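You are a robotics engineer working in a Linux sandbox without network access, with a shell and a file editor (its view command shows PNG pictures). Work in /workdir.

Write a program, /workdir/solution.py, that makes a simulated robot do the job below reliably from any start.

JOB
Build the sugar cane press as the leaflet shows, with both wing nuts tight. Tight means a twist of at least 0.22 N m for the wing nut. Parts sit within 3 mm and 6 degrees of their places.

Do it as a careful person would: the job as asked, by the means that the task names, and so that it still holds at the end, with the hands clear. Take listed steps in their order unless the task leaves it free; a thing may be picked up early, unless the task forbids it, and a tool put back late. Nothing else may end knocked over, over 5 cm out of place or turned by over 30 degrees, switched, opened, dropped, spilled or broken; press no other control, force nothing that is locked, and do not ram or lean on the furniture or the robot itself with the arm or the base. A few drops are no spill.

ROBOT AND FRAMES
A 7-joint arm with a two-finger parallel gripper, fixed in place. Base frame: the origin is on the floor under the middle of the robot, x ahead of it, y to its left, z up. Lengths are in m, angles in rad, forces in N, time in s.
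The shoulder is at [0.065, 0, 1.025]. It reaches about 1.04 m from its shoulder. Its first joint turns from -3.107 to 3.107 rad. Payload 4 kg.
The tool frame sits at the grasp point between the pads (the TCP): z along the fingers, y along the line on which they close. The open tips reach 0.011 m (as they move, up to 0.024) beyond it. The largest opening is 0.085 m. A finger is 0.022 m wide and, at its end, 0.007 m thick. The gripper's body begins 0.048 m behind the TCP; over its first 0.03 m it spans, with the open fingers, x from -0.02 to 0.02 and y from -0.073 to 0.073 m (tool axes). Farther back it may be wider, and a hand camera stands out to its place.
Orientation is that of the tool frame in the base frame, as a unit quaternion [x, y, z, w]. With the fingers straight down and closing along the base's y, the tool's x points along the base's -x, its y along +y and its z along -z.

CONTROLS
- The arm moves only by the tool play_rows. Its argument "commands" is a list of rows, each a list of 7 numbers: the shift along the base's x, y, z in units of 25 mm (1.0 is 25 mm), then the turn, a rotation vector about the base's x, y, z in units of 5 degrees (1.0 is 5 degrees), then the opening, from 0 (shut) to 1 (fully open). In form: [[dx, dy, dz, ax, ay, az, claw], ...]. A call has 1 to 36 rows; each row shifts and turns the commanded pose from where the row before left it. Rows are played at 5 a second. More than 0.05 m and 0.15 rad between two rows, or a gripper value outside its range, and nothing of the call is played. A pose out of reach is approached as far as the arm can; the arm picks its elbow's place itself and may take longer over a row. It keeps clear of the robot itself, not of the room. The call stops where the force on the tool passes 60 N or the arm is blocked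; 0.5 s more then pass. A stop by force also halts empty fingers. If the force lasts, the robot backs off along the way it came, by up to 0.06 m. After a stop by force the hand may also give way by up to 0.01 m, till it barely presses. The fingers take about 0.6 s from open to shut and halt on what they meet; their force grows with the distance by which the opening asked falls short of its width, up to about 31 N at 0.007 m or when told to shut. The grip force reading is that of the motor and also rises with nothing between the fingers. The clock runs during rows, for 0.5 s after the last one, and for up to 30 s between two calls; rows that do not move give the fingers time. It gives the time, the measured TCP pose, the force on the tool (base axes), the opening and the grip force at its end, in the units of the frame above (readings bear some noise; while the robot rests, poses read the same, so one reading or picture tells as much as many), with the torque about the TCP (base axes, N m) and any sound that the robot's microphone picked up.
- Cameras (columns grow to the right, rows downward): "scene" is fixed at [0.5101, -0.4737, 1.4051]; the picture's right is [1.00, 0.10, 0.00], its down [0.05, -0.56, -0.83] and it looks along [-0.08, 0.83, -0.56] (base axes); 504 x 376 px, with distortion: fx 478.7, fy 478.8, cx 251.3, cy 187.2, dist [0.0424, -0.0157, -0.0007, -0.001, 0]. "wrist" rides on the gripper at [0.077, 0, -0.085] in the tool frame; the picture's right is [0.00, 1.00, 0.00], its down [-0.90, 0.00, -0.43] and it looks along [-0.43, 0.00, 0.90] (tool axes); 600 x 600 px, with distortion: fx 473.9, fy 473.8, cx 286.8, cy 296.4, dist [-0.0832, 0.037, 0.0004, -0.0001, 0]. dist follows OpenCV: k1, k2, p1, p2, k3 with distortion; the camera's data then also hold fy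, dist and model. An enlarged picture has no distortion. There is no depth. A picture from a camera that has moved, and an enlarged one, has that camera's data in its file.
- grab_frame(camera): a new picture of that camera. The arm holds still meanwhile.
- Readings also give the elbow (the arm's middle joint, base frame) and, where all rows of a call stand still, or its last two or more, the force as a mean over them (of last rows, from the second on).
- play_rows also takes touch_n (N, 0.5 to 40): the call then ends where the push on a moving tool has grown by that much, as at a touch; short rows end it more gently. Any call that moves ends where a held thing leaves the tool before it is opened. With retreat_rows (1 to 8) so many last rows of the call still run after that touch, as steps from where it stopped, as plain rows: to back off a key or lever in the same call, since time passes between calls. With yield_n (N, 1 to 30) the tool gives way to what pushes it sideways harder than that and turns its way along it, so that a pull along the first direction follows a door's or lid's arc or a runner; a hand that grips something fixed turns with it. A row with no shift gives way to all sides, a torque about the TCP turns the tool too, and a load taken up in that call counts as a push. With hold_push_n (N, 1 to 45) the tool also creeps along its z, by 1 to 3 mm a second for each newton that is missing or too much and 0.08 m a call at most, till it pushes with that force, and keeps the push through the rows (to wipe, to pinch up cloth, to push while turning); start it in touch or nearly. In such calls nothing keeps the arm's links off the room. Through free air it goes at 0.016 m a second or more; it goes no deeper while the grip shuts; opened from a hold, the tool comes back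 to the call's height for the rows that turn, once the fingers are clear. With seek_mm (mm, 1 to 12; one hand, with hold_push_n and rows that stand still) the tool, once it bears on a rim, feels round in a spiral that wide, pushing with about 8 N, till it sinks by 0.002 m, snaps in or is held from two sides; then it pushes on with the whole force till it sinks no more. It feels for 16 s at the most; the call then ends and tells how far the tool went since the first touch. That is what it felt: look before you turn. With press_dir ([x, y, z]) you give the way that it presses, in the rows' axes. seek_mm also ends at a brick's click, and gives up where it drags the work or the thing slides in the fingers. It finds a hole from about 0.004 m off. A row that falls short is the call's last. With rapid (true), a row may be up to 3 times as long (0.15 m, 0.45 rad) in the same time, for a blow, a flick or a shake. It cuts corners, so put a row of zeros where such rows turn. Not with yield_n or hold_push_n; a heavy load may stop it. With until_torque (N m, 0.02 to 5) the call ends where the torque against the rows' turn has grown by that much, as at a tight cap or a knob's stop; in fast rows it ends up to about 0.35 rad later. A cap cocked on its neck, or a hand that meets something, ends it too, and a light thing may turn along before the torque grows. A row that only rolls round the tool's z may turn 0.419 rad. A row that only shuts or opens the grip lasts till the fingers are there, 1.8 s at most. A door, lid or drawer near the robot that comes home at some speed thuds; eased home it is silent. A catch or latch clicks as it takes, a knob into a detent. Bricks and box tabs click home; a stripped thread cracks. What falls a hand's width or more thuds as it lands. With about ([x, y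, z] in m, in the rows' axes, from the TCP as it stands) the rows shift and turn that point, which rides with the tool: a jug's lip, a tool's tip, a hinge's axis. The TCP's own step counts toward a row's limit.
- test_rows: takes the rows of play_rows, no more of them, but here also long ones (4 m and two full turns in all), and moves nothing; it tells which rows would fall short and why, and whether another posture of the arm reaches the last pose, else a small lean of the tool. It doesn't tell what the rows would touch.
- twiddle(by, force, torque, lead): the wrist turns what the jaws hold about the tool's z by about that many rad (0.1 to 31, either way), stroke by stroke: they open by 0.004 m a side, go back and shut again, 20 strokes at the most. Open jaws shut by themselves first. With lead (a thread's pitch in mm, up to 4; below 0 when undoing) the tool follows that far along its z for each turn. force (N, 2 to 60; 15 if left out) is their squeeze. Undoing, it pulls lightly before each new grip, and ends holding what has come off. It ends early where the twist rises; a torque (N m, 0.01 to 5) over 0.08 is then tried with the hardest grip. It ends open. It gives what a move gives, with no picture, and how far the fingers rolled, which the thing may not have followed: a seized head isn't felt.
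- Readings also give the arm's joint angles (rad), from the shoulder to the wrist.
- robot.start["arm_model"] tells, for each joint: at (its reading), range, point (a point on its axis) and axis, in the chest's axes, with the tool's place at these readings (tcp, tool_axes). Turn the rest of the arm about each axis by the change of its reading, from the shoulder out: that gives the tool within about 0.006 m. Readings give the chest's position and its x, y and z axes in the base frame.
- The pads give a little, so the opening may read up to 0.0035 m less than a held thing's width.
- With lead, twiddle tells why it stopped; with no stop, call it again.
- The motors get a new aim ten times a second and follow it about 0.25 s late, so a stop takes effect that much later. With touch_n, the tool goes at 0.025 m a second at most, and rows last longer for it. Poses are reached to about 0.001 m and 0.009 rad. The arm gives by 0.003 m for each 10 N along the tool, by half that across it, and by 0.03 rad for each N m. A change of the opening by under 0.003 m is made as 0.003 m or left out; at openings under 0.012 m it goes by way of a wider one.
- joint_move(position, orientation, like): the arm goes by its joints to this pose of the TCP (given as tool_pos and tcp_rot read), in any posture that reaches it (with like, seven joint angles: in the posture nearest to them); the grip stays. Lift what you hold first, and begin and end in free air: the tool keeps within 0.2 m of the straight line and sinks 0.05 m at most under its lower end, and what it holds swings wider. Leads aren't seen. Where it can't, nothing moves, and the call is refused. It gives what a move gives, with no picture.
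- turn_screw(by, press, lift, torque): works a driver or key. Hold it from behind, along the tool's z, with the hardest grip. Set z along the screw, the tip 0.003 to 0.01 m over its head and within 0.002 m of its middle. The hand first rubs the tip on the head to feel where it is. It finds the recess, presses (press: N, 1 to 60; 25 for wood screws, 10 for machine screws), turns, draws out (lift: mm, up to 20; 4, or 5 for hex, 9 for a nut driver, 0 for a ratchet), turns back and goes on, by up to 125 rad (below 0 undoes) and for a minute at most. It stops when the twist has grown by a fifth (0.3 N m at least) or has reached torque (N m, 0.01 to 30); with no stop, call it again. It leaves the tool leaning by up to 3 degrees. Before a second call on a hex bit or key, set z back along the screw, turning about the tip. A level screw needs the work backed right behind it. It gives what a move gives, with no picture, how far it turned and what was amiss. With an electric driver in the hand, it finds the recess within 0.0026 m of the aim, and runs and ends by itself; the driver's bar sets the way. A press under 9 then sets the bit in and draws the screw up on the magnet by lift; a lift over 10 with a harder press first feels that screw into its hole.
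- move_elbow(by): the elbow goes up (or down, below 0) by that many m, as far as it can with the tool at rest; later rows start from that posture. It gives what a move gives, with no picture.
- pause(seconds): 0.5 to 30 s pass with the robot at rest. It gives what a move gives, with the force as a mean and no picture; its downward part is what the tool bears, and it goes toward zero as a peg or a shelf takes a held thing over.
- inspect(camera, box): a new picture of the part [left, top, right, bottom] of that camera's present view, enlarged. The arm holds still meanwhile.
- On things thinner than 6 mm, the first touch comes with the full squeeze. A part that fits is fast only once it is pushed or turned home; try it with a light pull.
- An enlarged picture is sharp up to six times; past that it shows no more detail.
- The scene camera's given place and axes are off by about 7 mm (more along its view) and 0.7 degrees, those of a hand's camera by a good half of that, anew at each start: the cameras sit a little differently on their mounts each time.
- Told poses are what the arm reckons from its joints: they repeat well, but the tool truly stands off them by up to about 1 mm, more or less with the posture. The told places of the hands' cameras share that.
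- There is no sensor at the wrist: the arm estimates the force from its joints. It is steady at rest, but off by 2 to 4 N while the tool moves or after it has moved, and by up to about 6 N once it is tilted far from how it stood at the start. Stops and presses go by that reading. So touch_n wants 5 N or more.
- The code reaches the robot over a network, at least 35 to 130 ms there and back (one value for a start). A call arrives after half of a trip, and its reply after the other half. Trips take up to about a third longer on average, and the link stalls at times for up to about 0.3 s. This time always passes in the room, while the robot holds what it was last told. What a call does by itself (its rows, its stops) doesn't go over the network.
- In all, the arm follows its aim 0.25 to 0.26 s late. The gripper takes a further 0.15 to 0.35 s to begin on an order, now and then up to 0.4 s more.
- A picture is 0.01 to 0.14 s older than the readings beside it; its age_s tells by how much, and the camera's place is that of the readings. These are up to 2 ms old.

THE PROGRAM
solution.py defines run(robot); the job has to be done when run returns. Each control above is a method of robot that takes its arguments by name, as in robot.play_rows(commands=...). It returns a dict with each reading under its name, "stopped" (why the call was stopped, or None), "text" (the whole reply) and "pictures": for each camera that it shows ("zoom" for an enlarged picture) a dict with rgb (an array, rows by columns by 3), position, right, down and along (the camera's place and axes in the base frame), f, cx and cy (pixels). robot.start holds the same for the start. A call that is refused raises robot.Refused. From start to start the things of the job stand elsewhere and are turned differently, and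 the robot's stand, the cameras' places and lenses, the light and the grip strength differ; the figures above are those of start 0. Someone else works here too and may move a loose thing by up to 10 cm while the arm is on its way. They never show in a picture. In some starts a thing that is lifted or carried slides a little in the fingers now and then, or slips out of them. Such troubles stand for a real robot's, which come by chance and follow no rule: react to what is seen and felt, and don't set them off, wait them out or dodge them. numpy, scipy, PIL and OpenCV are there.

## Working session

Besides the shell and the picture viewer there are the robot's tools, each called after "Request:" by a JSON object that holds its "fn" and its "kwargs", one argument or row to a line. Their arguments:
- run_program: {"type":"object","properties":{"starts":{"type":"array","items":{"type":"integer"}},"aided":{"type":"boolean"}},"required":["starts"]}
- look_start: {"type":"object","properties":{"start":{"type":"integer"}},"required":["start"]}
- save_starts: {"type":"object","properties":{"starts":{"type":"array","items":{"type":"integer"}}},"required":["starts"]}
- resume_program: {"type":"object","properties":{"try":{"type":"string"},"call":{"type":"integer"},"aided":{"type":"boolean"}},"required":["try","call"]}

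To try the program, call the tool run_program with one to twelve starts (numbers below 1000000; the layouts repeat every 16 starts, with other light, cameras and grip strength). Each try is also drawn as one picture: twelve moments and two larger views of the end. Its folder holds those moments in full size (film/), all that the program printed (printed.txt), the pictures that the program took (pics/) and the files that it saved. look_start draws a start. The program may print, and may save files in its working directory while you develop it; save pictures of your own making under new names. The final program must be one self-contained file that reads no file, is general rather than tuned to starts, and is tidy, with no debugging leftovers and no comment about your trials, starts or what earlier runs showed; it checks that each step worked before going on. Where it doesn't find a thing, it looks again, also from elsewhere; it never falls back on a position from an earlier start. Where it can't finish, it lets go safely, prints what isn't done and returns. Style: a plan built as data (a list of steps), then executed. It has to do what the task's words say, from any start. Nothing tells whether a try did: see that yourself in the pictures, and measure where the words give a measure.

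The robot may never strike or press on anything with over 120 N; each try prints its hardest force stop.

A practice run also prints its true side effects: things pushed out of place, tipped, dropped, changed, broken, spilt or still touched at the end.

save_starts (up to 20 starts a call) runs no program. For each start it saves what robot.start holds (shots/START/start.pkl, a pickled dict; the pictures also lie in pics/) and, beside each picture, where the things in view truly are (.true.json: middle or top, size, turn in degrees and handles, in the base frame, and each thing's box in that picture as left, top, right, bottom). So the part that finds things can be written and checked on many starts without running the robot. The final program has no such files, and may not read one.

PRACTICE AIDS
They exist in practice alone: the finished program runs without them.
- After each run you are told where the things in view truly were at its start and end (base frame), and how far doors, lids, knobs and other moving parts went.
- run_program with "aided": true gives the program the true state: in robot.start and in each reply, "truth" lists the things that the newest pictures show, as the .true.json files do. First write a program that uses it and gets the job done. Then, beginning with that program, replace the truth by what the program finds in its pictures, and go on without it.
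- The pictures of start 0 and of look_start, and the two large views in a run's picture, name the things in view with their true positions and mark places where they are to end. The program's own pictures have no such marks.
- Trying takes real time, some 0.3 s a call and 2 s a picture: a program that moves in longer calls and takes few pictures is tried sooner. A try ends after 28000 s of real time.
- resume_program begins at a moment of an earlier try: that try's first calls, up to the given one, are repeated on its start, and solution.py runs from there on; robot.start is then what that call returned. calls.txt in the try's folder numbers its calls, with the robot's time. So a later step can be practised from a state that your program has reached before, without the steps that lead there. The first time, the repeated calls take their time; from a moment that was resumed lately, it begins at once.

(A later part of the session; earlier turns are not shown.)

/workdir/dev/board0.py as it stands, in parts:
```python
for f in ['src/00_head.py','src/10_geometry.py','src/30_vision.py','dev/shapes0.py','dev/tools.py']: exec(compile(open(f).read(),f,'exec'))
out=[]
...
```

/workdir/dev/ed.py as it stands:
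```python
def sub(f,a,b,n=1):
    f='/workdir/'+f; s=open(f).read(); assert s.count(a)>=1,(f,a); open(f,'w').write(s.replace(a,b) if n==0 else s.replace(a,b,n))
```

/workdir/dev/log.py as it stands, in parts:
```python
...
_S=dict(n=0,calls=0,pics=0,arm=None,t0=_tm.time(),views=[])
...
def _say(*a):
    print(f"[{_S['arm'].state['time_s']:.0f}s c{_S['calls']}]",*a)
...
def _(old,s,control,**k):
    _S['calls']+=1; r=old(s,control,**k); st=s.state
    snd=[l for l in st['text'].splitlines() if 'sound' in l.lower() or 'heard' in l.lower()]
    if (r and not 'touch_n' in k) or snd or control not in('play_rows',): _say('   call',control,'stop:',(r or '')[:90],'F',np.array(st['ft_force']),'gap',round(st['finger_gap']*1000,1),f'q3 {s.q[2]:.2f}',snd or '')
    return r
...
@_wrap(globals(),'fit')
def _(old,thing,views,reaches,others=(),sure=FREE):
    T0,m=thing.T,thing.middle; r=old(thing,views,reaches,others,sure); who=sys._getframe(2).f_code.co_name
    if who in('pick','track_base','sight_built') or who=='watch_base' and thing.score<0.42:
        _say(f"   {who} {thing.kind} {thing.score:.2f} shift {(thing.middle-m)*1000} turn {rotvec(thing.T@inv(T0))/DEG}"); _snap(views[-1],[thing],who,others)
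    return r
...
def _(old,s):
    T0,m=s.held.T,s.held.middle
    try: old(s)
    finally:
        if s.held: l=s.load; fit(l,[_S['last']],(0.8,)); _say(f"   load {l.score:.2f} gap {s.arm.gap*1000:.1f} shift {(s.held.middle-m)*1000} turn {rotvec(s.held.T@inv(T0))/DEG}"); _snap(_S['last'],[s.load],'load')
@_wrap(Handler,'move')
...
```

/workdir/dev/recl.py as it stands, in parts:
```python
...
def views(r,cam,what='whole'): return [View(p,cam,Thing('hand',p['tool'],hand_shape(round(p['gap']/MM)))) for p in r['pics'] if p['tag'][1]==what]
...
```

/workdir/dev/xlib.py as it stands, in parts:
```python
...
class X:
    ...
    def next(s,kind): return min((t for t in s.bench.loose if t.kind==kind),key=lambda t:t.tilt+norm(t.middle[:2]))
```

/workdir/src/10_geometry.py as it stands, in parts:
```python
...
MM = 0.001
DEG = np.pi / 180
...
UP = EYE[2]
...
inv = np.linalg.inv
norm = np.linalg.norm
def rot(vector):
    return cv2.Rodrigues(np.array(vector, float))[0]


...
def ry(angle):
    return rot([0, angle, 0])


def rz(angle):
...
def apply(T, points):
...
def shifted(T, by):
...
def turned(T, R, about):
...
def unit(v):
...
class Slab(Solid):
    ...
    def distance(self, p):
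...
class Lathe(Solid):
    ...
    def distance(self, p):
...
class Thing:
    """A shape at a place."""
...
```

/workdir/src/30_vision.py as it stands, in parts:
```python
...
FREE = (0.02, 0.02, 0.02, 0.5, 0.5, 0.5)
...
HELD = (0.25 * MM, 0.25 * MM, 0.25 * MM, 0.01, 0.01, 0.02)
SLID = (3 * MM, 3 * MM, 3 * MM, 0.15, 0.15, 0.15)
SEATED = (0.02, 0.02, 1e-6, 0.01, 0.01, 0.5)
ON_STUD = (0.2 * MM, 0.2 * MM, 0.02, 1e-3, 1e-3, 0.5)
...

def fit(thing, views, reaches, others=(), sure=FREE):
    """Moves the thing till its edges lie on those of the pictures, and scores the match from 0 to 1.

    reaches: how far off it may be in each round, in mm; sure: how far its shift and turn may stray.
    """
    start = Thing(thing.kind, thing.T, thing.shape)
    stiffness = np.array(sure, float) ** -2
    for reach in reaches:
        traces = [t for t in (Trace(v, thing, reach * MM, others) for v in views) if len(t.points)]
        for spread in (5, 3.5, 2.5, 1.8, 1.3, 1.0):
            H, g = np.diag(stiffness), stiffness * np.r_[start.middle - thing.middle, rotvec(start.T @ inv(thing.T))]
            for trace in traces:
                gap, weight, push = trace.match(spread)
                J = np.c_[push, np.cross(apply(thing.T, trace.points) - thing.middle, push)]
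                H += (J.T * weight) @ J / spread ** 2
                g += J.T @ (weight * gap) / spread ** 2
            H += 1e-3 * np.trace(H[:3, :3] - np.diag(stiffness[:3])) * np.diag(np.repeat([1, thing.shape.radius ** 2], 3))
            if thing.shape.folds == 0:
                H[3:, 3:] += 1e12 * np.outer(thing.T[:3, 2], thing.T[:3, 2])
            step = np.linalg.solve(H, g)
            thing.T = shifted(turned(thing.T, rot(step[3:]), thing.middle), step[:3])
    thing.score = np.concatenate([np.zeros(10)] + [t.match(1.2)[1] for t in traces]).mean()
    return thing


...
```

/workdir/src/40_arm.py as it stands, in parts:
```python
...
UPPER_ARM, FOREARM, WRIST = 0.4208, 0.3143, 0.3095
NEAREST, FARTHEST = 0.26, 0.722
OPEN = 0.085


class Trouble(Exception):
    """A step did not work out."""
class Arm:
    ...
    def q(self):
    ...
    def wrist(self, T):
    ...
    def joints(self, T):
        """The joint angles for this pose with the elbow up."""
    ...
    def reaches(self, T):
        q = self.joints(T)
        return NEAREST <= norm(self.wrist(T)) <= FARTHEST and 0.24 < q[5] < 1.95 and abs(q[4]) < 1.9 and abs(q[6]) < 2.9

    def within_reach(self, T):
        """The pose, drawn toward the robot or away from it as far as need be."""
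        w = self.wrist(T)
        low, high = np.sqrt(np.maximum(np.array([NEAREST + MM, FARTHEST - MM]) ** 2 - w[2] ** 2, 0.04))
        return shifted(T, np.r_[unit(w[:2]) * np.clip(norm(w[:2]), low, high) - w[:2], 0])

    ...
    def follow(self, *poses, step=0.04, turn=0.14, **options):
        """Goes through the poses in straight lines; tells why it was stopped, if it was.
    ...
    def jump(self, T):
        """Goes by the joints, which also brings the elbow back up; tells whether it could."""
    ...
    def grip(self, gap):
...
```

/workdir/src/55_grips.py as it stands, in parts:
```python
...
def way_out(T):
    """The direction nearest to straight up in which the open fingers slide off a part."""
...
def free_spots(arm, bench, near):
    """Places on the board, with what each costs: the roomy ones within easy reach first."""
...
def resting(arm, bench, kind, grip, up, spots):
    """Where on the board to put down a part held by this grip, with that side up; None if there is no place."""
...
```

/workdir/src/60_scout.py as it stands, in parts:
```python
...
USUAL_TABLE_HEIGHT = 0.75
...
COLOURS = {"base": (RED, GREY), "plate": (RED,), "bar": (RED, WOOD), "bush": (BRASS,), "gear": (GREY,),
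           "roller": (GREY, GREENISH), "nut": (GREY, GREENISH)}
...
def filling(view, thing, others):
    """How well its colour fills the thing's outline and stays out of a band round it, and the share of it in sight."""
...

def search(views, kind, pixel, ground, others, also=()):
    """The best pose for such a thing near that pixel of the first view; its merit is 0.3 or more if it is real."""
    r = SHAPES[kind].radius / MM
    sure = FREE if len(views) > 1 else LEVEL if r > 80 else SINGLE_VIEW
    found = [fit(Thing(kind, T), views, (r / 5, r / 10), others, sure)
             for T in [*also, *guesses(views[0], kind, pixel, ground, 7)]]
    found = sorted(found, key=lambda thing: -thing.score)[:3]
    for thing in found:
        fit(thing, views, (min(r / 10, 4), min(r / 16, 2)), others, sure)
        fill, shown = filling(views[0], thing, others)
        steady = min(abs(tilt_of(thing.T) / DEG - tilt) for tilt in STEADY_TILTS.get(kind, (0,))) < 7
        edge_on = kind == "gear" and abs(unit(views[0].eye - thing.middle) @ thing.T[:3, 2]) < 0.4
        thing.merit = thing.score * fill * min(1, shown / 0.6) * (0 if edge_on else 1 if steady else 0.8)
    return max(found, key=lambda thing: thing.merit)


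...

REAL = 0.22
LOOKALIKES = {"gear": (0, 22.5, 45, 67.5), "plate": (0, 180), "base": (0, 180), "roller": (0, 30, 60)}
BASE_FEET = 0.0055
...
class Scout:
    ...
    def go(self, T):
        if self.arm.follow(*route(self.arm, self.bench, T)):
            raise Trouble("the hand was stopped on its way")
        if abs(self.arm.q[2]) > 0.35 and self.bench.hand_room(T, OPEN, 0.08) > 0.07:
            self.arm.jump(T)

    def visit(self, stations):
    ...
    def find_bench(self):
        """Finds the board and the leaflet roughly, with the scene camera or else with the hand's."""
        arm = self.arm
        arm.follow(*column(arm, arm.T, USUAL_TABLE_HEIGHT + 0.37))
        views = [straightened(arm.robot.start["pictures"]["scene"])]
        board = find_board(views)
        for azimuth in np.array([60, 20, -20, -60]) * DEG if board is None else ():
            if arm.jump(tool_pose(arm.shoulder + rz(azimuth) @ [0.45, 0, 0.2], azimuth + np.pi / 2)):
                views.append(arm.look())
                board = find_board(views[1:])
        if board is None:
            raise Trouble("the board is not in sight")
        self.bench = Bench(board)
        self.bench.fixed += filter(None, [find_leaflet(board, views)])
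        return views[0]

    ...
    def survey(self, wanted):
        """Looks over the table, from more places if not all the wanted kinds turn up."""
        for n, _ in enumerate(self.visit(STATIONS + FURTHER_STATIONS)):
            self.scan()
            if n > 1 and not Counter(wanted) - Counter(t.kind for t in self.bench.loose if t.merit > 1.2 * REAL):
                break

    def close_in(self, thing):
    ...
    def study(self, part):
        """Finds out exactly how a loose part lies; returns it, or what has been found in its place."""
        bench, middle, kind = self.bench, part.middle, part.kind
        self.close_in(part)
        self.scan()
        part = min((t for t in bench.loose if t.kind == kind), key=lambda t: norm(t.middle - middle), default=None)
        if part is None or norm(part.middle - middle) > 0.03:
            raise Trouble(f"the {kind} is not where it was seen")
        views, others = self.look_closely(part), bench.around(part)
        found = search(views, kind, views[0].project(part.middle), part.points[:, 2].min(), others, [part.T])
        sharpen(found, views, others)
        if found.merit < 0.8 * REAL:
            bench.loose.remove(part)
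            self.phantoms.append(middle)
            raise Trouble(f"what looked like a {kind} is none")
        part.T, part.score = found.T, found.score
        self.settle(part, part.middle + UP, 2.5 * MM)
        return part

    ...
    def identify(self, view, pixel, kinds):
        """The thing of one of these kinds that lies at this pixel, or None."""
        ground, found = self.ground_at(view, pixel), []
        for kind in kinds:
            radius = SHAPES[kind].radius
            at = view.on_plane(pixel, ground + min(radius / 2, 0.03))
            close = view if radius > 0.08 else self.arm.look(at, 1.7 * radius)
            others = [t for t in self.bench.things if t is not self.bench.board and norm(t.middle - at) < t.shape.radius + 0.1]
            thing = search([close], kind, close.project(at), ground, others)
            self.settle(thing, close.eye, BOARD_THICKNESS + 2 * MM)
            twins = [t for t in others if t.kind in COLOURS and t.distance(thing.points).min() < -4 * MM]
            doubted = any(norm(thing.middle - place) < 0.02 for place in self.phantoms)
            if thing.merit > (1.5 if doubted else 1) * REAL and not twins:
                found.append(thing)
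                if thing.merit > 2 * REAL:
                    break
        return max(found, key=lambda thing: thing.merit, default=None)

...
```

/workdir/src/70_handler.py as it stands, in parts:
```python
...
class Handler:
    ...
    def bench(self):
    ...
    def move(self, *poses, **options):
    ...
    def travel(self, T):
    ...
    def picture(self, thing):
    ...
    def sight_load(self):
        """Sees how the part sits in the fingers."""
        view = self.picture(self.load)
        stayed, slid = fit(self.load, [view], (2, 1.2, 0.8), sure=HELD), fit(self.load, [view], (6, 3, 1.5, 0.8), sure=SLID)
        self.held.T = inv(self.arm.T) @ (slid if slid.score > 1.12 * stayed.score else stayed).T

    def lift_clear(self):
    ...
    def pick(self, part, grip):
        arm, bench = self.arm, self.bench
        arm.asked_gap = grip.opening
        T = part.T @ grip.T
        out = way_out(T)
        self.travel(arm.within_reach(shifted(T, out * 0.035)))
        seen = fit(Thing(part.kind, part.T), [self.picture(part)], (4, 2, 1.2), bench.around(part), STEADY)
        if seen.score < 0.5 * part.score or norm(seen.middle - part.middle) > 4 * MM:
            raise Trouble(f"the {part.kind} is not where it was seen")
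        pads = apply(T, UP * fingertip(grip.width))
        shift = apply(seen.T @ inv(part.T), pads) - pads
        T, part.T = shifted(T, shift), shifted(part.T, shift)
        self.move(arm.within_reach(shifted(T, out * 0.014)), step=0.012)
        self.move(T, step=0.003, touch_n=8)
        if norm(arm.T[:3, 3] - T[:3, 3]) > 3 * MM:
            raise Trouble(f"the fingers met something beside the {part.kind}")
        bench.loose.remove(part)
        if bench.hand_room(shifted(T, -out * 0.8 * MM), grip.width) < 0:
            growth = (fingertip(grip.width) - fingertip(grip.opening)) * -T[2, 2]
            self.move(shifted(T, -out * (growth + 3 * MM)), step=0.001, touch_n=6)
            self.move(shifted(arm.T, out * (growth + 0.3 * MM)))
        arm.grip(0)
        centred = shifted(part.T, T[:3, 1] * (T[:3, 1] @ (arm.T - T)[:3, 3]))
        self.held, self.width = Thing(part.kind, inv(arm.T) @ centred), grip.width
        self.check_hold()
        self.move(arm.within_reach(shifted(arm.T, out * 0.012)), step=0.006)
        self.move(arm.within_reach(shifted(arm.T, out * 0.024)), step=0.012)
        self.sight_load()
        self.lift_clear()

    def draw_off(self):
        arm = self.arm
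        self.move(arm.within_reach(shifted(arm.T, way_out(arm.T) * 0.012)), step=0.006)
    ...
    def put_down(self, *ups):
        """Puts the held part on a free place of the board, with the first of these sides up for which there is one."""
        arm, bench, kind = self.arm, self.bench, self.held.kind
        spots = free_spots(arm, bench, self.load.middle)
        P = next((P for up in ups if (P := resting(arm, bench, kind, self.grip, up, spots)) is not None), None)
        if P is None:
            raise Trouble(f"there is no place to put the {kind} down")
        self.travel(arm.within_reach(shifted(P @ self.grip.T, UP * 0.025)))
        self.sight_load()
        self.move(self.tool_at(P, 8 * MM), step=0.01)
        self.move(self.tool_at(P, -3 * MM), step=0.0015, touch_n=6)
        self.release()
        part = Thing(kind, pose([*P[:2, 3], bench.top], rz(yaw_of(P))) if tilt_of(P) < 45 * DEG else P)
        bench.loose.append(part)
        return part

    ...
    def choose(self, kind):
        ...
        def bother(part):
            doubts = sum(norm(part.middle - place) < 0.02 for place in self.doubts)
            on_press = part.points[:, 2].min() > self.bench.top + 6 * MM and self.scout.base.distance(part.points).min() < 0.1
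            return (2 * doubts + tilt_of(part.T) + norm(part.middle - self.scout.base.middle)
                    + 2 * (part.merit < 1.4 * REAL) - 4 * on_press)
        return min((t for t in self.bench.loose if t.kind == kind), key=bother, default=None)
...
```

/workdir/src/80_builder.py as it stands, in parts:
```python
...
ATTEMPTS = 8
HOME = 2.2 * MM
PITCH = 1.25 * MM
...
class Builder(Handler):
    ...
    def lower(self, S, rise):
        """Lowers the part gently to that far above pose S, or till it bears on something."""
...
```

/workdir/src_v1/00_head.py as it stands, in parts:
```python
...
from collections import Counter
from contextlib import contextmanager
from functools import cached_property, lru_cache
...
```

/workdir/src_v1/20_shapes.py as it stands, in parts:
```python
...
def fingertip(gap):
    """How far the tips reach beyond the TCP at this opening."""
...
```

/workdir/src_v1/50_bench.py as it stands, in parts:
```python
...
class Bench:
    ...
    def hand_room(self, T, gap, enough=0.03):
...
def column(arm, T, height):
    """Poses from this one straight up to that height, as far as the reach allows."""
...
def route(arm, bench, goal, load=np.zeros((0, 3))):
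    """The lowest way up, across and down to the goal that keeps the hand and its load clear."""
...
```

View /tmp/m.png

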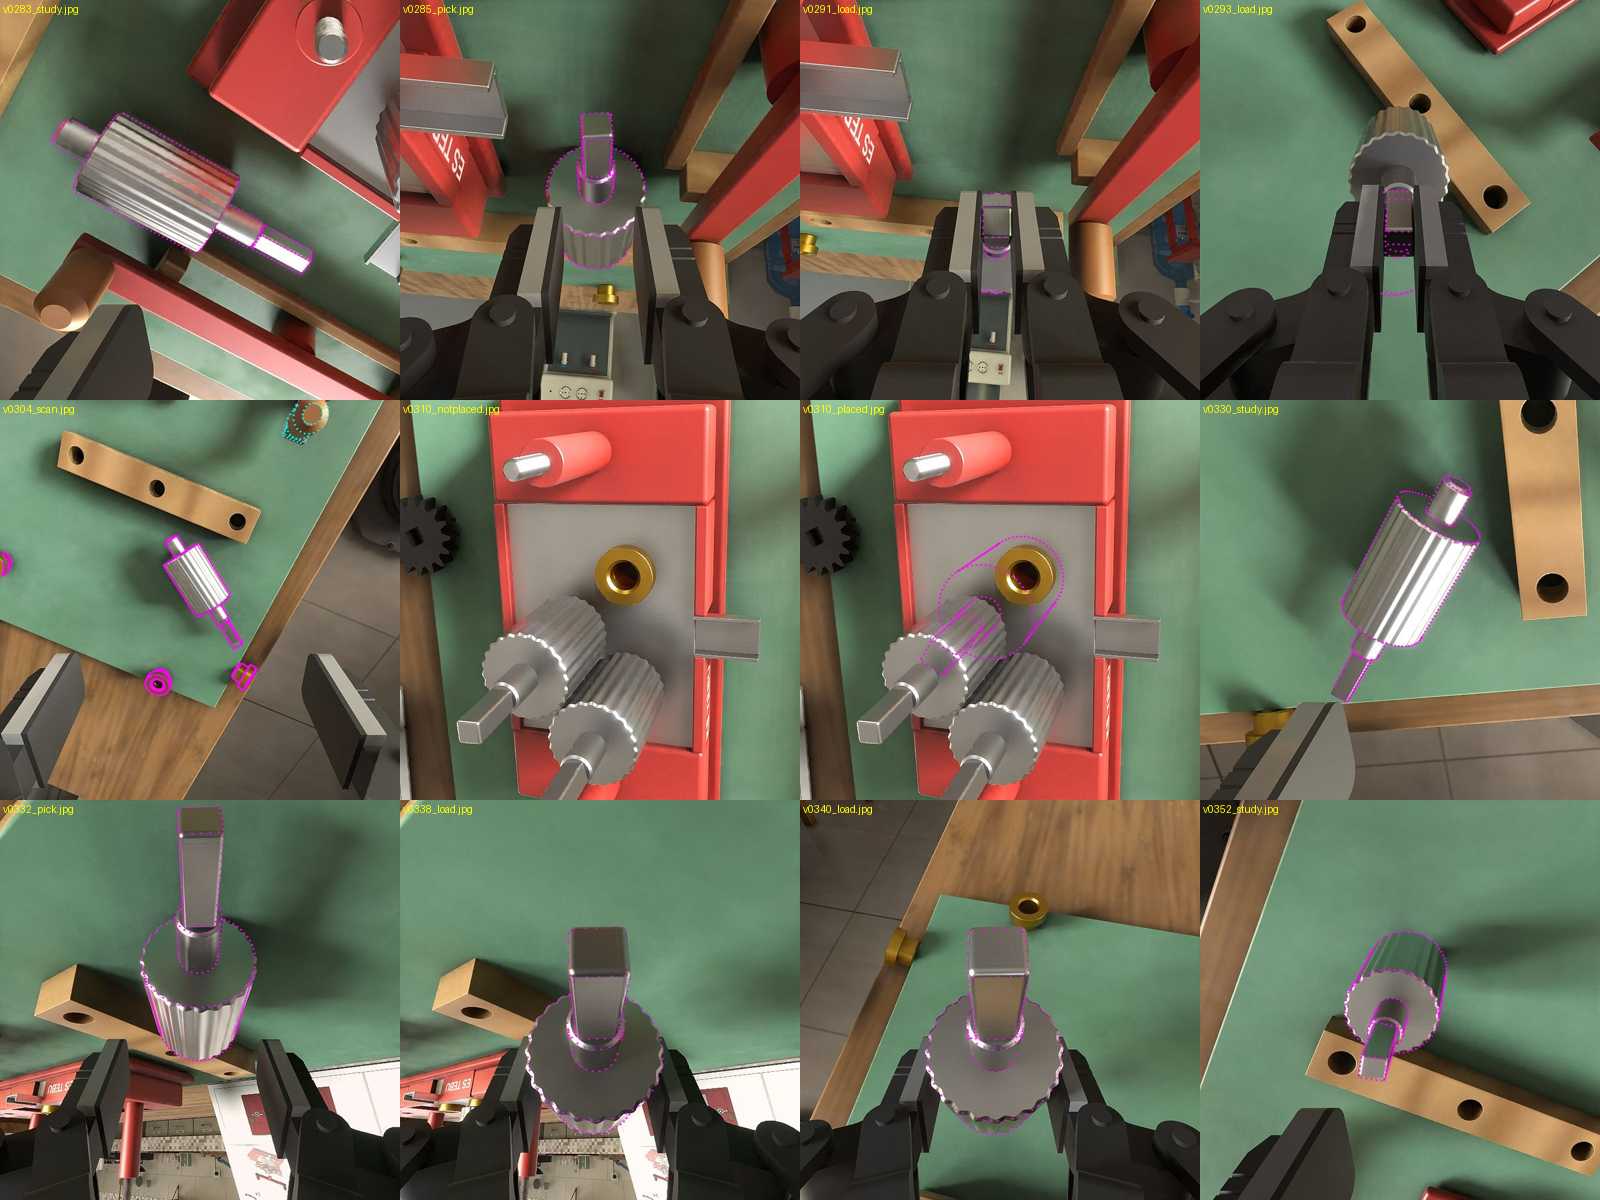

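```bash
cd /workdir && cp -r src src_v2 && cat > /tmp/e.py <<'E'
exec(open('/workdir/dev/ed.py').read())
# fit with a full spread
sub('src/30_vision.py','''SLID = (3 * MM, 3 * MM, 3 * MM, 0.15, 0.15, 0.15)
''','')
sub('src/30_vision.py','''def fit(thing, views, reaches, others=(), sure=FREE):
    """Moves the thing till its edges lie on those of the pictures, and scores the match from 0 to 1.

    reaches: how far off it may be in each round, in mm; sure: how far its shift and turn may stray.
    """
    start = Thing(thing.kind, thing.T, thing.shape)
    stiffness = np.array(sure, float) ** -2
''','''def fit(thing, views, reaches, others=(), sure=FREE, slips=()):
    """Moves the thing till its edges lie on those of the pictures, and scores the match from 0 to 1.

    reaches: how far off it may be in each round, in mm; sure: how far its shift and turn may stray;
    slips: further ways in which it may have moved, each a shift and a turn.
    """
    start = Thing(thing.kind, thing.T, thing.shape)
    stiffness = inv(np.diag(np.square(sure)) + sum(np.outer(slip, slip) for slip in slips))
''')
sub('src/30_vision.py','''H, g = np.diag(stiffness), stiffness * np.r_[''','''H, g = stiffness.copy(), stiffness @ np.r_[''')
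sub('src/30_vision.py','''np.trace(H[:3, :3] - np.diag(stiffness[:3]))''','''np.trace((H - stiffness)[:3, :3])''')
# mast
sub('src/40_arm.py','''OPEN = 0.085
''','''OPEN = 0.085
# To keep off the mast on the stand's left: turns of the first joint, and the least lean of the upper arm at each.
MAST = (0.85, 1.15, 1.45, 1.7), (-0.3, 0.42, 0.55, 0.72)
''')
sub('src/40_arm.py','''        return NEAREST <= norm(self.wrist(T)) <= FARTHEST and 0.24 < q[5] < 1.95 and abs(q[4]) < 1.9 and abs(q[6]) < 2.9
''','''        return (NEAREST <= norm(self.wrist(T)) <= FARTHEST and q[1] > np.interp(q[0], *MAST) - 0.01
                and abs(q[4]) < 1.9 and 0.24 < q[5] < 1.95 and abs(q[6]) < 2.9)
''')
sub('src/40_arm.py','''        return shifted(T, np.r_[unit(w[:2]) * np.clip''','''        elbow = ry(np.interp(np.arctan2(w[1], w[0]), *MAST)) @ UP * UPPER_ARM
        low = max(low, elbow[0] + np.sqrt(max(FOREARM ** 2 - (w[2] - elbow[2]) ** 2, 0)))
        return shifted(T, np.r_[unit(w[:2]) * np.clip''')
sub('src/60_scout.py','''        if self.arm.follow(*route(self.arm, self.bench, T)):
            raise Trouble("the hand was stopped on its way")
        if abs(self.arm.q[2]) > 0.35 and self.bench.hand_room(T, OPEN, 0.08) > 0.07:
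            self.arm.jump(T)
''','''        """Takes the empty hand to a pose, righting the elbow on the way whenever it has drifted aside."""
        arm, way = self.arm, route(self.arm, self.bench, T)
        for i in range(0, len(way), 12):
            if arm.follow(*way[i:i + 12]):
                raise Trouble("the hand was stopped on its way")
            drifted = abs(arm.q[2]) > 0.35 or arm.q[2] > 0.15 and max(arm.q[0], arm.joints(T)[0]) > MAST[0][1]
            if drifted and self.bench.hand_room(arm.T, OPEN, 0.07) > 0.06:
                arm.jump(arm.T)
''')
sub('src/60_scout.py','''        arm.follow(*column(arm, arm.T, USUAL_TABLE_HEIGHT + 0.37))
''','''        T = turned(arm.T, rz(min(MAST[0][0] - arm.joints(arm.T)[0], 0)), arm.shoulder)
        arm.jump(shifted(T, UP * (USUAL_TABLE_HEIGHT + 0.37 - T[2, 3])))
''')
# likeness
sub('src/60_scout.py','''def search(views''','''def likeness(view, thing, others=()):
    """From 0 to 1: how well the picture bears out a fitted thing, by its edges and its colour."""
    fill, shown = filling(view, thing, others)
    return thing.score * max(fill, 0.01) * min(1, shown / 0.6)


def search(views''')
sub('src/60_scout.py','''        fill, shown = filling(views[0], thing, others)
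        steady''','''        steady''')
sub('src/60_scout.py','''thing.merit = thing.score * fill * min(1, shown / 0.6) * (''','''thing.merit = likeness(views[0], thing, others) * (''')
sub('src/60_scout.py','''REAL = 0.22
''','''REAL, CERTAIN = 0.22, 0.32
''')
sub('src/60_scout.py','''            if n > 1 and not Counter(wanted) - Counter(t.kind for t in self.bench.loose if t.merit > 1.2 * REAL):
                break
''','''            if n > 1:
                for doubtful in [t for t in self.bench.loose if t.merit < CERTAIN]:
                    with suppress(Trouble):
                        self.study(doubtful)
                if not Counter(wanted) - Counter(t.kind for t in self.bench.loose if t.merit >= CERTAIN):
                    break
''')
sub('src/00_head.py','import contextmanager','import contextmanager, suppress')
sub('src/60_scout.py','''        if found.merit < 0.8 * REAL:
''','''        if found.merit < 0.8 * REAL or found.score < CERTAIN:
''')
sub('src/60_scout.py','''        part.T, part.score = found.T, found.score
''','''        part.T, part.score, part.merit = found.T, found.score, max(found.merit, CERTAIN)
''')
sub('src/60_scout.py','''            twins = [t for t in others if t.kind in COLOURS and t.distance(thing.points).min() < -4 * MM]
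''','''            twins = [t for t in others if t.kind != "leaflet" and t.distance(thing.points).min() < -4 * MM * (1 + (t in self.bench.fixed))]
''')
sub('src/60_scout.py','''(1.5 if doubted else 1) * REAL''','''(CERTAIN if doubted else REAL)''')
sub('src/70_handler.py','''2 * (part.merit < 1.4 * REAL)''','''2 * (part.merit < CERTAIN)''')
sub('src/70_handler.py','''        """Sees how the part sits in the fingers."""
        view = self.picture(self.load)
        stayed, slid = fit(self.load, [view], (2, 1.2, 0.8), sure=HELD), fit(self.load, [view], (6, 3, 1.5, 0.8), sure=SLID)
        self.held.T = inv(self.arm.T) @ (slid if slid.score > 1.12 * stayed.score else stayed).T
''','''        """Sees how the part sits in the fingers: as before, slid down or swung about the pads. Tells whether it has moved."""
        T, load = self.arm.T, self.load
        view, pads = self.picture(load), apply(T, UP * (fingertip(self.width) - 7 * MM))
        options = [fit(self.load, [view], (2, 1.2, 0.8), sure=HELD)]
        for angle in np.arange(-72, 73, 12) * DEG if norm(load.middle - pads) > 0.02 and load.kind == "roller" else (0,):
            swung = Thing(load.kind, turned(load.T, rot(T[:3, 1] * angle), pads))
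            slips = [turn * np.r_[np.cross(axis, swung.middle - pads), axis] for turn, axis in zip((0.03, 0.15, 0.03), T[:3, :3].T)]
            slips.append(np.r_[way_out(T), 0, 0, 0] * 3 * MM * (load.kind != "bar"))
            options.append(fit(swung, [view], (6, 3, 1.5, 0.8), sure=HELD, slips=slips))
        seen = max(options, key=lambda thing: likeness(view, thing) * (1.12 if thing is options[0] else 1))
        self.held.T = inv(T) @ seen.T
        return norm(seen.points - load.points, axis=1).max() > 8 * MM
''')
sub('src/70_handler.py','''        self.move(arm.within_reach(shifted(arm.T, out * 0.024)), step=0.012)
        self.sight_load()
''','''        self.move(arm.within_reach(shifted(arm.T, out * 0.024)), step=0.012)
        lever = norm((part.middle - pads)[:2])
        if lever > 0.025:
            self.move(*column(arm, arm.T, arm.T[2, 3] + 1.6 * lever), step=0.01)
        self.sight_load()
''')
sub('src/70_handler.py','''        spots = free_spots(arm, bench, self.load.middle)
        P = next((P for up in ups if (P := resting(arm, bench, kind, self.grip, up, spots)) is not None), None)
        if P is None:
            raise Trouble(f"there is no place to put the {kind} down")
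        self.travel(arm.within_reach(shifted(P @ self.grip.T, UP * 0.025)))
        self.sight_load()
''','''        for _ in range(3):
            spots = free_spots(arm, bench, self.load.middle)
            P = next((P for up in ups if (P := resting(arm, bench, kind, self.grip, up, spots)) is not None), None)
            if P is None:
                raise Trouble(f"there is no place to put the {kind} down")
            self.travel(arm.within_reach(shifted(P @ self.grip.T, UP * 0.025)))
            if not self.sight_load():
                break
''')
sub('src/80_builder.py','HOME = 2.2 * MM','HOME = 4.5 * MM')
sub('dev/log.py',"""    snd=[l for l in st['text'].splitlines() if 'sound' in l.lower() or 'heard' in l.lower()]
    if (r and not 'touch_n' in k) or snd or control not in('play_rows',):""","""    snd=[l[:160] for l in st['text'].splitlines() if any(w in l.lower() for w in('sound','heard','leant','out of reach','thud'))]
    if (r and not 'touch_n' in k) or snd or control not in('play_rows','joint_move'):""")
sub('dev/log.py',"def _(old,thing,views,reaches,others=(),sure=FREE):\n    T0,m=thing.T,thing.middle; r=old(thing,views,reaches,others,sure); who=sys._getframe(2).f_code.co_name",
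 "def _(old,thing,views,reaches,others=(),sure=FREE,slips=()):\n    T0,m=thing.T,thing.middle; r=old(thing,views,reaches,others,sure,slips); who=sys._getframe(2).f_code.co_name\n    if who=='sight_load': _S['opts'].append(thing)")
sub('dev/log.py',"""    T0,m=s.held.T,s.held.middle
    try: old(s)
    finally:
        if s.held: l=s.load; fit(l,[_S['last']],(0.8,)); _say(f"   load {l.score:.2f} gap""","""    T0,m=s.held.T,s.held.middle; _S['opts']=[]
    try: return old(s)
    finally:
        if s.held: lk=[likeness(_S['last'],t) for t in _S['opts']]; _say(f"   load {lk[0]:.2f}/{max(lk[1:]):.2f} gap""")
E
python3 /tmp/e.py && python3 dev/build.py dev/log.py && cat dev/p1.py
```

```text
2050 lines
exec(open('dev/recl.py').read())
from multiprocessing import Pool
cv2.setNumThreads(1)
class R: Refused=Exception
SE=[('bush',a,17) for a in AXLES]+[('roller',a,18.6) for a in AXLES]+[('plate',(0,0),99.5)]+[('bush',a,99.9) for a in AXLES]+[('nut',a,111.5) for a in STUDS]+[('gear',a,119.5) for a in AXLES]+[('bar',KING,131.5)]
def test(i):
    r=pickle.load(open(recs()[i],'rb')); rb=R(); rb.start=r['start']; a=Arm(rb); tr=truth(r)
    err,cast,B,L,T=pickle.load(open(f'dev/prep{i}.pkl','rb'))
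    b=Bench(Thing('board',B)); b.fixed.append(Thing('leaflet',L)); b.built=[Thing('base',T)]
    for k,P in pickle.load(open(f'dev/found{i}.pkl','rb')):
        th=Thing(k,P); c=[t for t in tr if t['kind']==k and norm(t['c']-th.middle)<0.02]
        if k=='nut':
            if abs(apply(inv(B),th.middle)[0])>0.5 or abs(P[2,0])>0.7: continue
            cam=Camera(); cam.error,cam.cast=err,cast; r2=load(i); W=views(r2,cam); c_=th.middle
            V=[crop(r2,n,cam,c_,0.04,400) for n in range(6) if W[n].shows(W[n].project(c_),20) and not W[n].hand.hides(c_[None],W[n].eye)[0]][:3]
            th=search(V,'nut',V[0].project(c_),th.points[:,2].min(),[],[P]); sc=Scout(a); sc.bench=b; sc.settle(th,th.middle+UP,0.004)
        elif not c: continue
        elif c[0]['tilt']<3 or (k=='gear' and c[0]['tilt']>177): 
            R_=rz(yaw_of(P)); th.T=pose(c[0]['c']-R_@th.shape.middle,R_)
        b.loose.append(th)
    out=f'{i-16}:'
    for k,at,z in SE:
        seat=T@pose([at[0]*MM,at[1]*MM,z*MM]); done=False
        for p in sorted([t for t in b.loose if t.kind==k],key=lambda t:tilt_of(t.T)):
            s=''
            for n in range(4):
                t0=time.time(); pl=plan_taking(a,b,p,seat); dt=time.time()-t0
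                if pl is None: s+=f' [{k} t{tilt_of(p.T)/DEG:.0f} STUCK {dt:.0f}s]'; break
                g,up=pl; W=p.T@g.T
                if up is None:
                    s+=f' {k[:2]}'+(f'({dt:.0f}s)' if dt>3 else '')+(f'p{g.play/MM:.0f}' if g.play<0.005 else ''); done=True; break
                with b.without(p): P=resting(a,b,k,g,up,free_spots(a,b,p.middle))
                tilt=tilt_of(P)
                s+=f' <{k[:2]} t{tilt_of(p.T)/DEG:.0f} r{np.arcsin(p.T[2,0])/DEG*(k=="nut"):.0f} w{g.width/MM:.0f} l{180-tilt_of(W)/DEG:.0f}>{180-tilt_of(P@g.T)/DEG:.0f} t{abs(tilt)/DEG:.0f} {dt:.0f}s>'
                if abs(tilt)<0.6: P=pose(np.r_[P[:2,3],b.top],rz(yaw_of(P)))
                elif k=='bush': P=pose(np.r_[P[:2,3],b.top],rz(np.arctan2(P[1,2],P[0,2])))@pose([0,0,0.0085],ry(68*DEG))
                p.T=P
            out+=s
            if done: b.loose.remove(p); break
        if not done: out+=f' NO-{k}'
        b.built.append(Thing(k,seat))
    return out
if __name__=='__main__':
    with Pool(2) as p: print('\n'.join(p.map(test,[int(x) for x in sys.argv[1:]] or list(recs()),1)))
```

```bash
cd /workdir && cat > /tmp/e.py <<'E'
exec(open('/workdir/dev/ed.py').read())
sub('src/60_scout.py','''            twins = [t for t in others if t.kind != "leaflet" and t.distance(thing.points).min() < -4 * MM * (1 + (t in self.bench.fixed))]
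''','''            twins = [t for t in others if t.kind in COLOURS and t.distance(thing.points).min() < -4 * MM]
''')
E
python3 /tmp/e.py && python3 dev/build.py dev/log.py && export OMP_NUM_THREADS=1 OPENBLAS_NUM_THREADS=1 && time python3 dev/p1.py
```

```text
2050 lines
0: bu bu <bu t0 r0 w30 l8>8 t0 3s> bu ro ro ro pl bu bu <bu t68 r0 w30 l16>44 t8 2s> bu <nu t80 r27 w12 l2>47 t35 3s> <nu t35 r15 w37 l19>16 t0 2s> nu <nu t93 r0 w38 l26>50 t18 2s> nu ge ge ge ba
1: bu bu bu <ro t0 r0 w10 l9>9 t0 1s> ro ro <ro t91 r0 w14 l1>0 t90 4s> <ro t90 r0 w41 l45>45 t0 1s> ro pl bu <bu t0 r0 w30 l15>15 t0 1s> bu <bu t70 r0 w30 l32>38 t0 2s> bu nu <nu t89 r-20 w12 l8>55 t35 3s> nu ge ge ge ba
2: bu bu bu ro ro NO-roller pl bu bu bu <nu t89 r2 w38 l21>50 t18 2s> nu <nu t91 r-3 w38 l24>50 t18 2s> nu ge ge <ge t28 r-0 w48 l10>12 t10 2s> ge ba
3: bu bu bu ro ro ro pl bu bu bu <nu t87 r-4 w38 l27>42 t18 2s> nu <nu t90 r1 w38 l22>50 t18 2s> nu ge ge ge ba
4: bu bu <bu t0 r0 w30 l15>15 t0 1s> bu ro ro ro pl <bu t0 r0 w30 l15>15 t0 2s> bu <bu t73 r-0 w30 l5>60 t8 2s> bu <bu t178 r-0 w21 l46>45 t90 2s> <bu t68 r-0 w30 l30>38 t0 2s> bu <nu t87 r-1 w38 l27>42 t18 2s> nu <nu t88 r-3 w38 l21>50 t18 2s> nu ge ge ge ba
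5: bu bu <bu t0 r-0 w30 l15>15 t0 1s> bu ro ro <ro t93 r0 w41 l3>0 t90 1s> <ro t90 r0 w41 l45>45 t0 1s> ro pl <bu t0 r0 w30 l22>22 t0 1s> bu <bu t68 r0 w30 l16>52 t8 2s> bu <bu t178 r0 w21 l53>38 t90 2s> <bu t68 r-0 w30 l30>38 t0 2s> bu <nu t84 r24 w12 l0>49 t35 4s> nu <nu t92 r18 w12 l2>55 t35 3s> nu ge ge <ge t24 r-0 w48 l7>20 t10 1s> ge ba
6: bu bu bu ro ro ro pl bu bu bu <nu t89 r1 w38 l30>42 t18 2s> nu <nu t90 r-0 w12 l0>55 t35 5s> nu ge ge ge ba
7: bu bu bu ro <ro t0 r0 w10 l15>15 t0 1s> ro <ro t91 r-0 w41 l1>0 t90 1s> <ro t90 r-0 w41 l45>45 t0 1s> ro pl bu bu <bu t68 r0 w30 l30>38 t0 2s> bu <nu t82 r27 w12 l7>47 t35 3s> nu <nu t90 r-15 w36 l7>48 t35 3s> nu ge ge ge ba
8: bu bu bu ro ro NO-roller pl bu bu <bu t176 r-0 w30 l56>40 t80 2s> <bu t68 r-0 w30 l30>38 t0 2s> bu <nu t83 r1 w12 l15>48 t35 3s> nu <nu t88 r1 w38 l20>50 t18 2s> nu ge ge ge ba
9: bu bu <bu t0 r0 w30 l15>15 t0 1s> bu <ro t0 r0 w10 l22>22 t0 1s> <ro t0 r0 w10 l8>8 t0 1s> <ro t0 r0 w10 l8>8 t0 1s> ro <ro t46 r-0 w41 l9>38 t0 1s> ro <ro t88 r-0 w41 l2>0 t90 1s> <ro t90 r-0 w41 l45>45 t0 1s> ro pl bu bu <bu t68 r-0 w30 l14>60 t8 2s> bu <nu t89 r-19 w12 l8>55 t35 4s> nu <nu t90 r-20 w12 l8>55 t35 3s> nu ge ge ge ba
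10: bu bu <bu t0 r-0 w30 l8>8 t0 3s> bu ro <ro t0 r0 w10 l22>22 t0 1s> ro ro pl bu bu <bu t68 r0 w30 l21>13 t70 2s> <bu t68 r-0 w30 l30>38 t0 2s> bu <nu t88 r-2 w38 l21>50 t18 2s> nu [nut t137 STUCK 2s] NO-nut ge ge <ge t29 r0 w48 l9>20 t10 1s> ge ba
11: bu bu bu <ro t89 r0 w41 l1>0 t90 1s> <ro t90 r0 w41 l45>45 t0 1s> ro <ro t90 r0 w41 l33>60 t0 1s> ro NO-roller pl bu bu bu <nu t88 r25 w12 l2>55 t35 3s> nu <nu t90 r-23 w12 l0>55 t35 3s> nu ge ge ge ba
12: bu bu <bu t0 r0 w30 l8>8 t0 2s> bu ro ro NO-roller pl bu bu bu <nu t90 r6 w37 l0>55 t35 2s> nu <nu t93 r0 w12 l15>55 t35 3s> nu ge ge ge ba
13: bu bu bu ro ro ro pl bu bu <bu t71 r-0 w30 l14>53 t16 1s> bu <nu t80 r-28 w12 l2>47 t35 4s> <nu t35 r-16 w37 l12>6 t18 2s> nu <nu t95 r-23 w12 l5>55 t35 4s> nu ge ge ge ba
14: bu bu bu ro ro ro pl bu bu <bu t179 r0 w21 l59>40 t80 2s> <bu t68 r-0 w30 l30>38 t0 2s> bu <nu t87 r-2 w38 l27>42 t18 2s> nu <nu t89 r1 w38 l29>43 t18 2s> nu ge ge ge ba
15: bu bu bu ro ro <ro t90 r0 w41 l45>45 t0 1s> ro pl bu bu <bu t65 r0 w30 l3>59 t8 2s> bu nu <nu t89 r-9 w37 l6>48 t35 3s> nu ge ge ge ba
real	3m0.220s
user	5m40.790s
sys	0m2.182s
```

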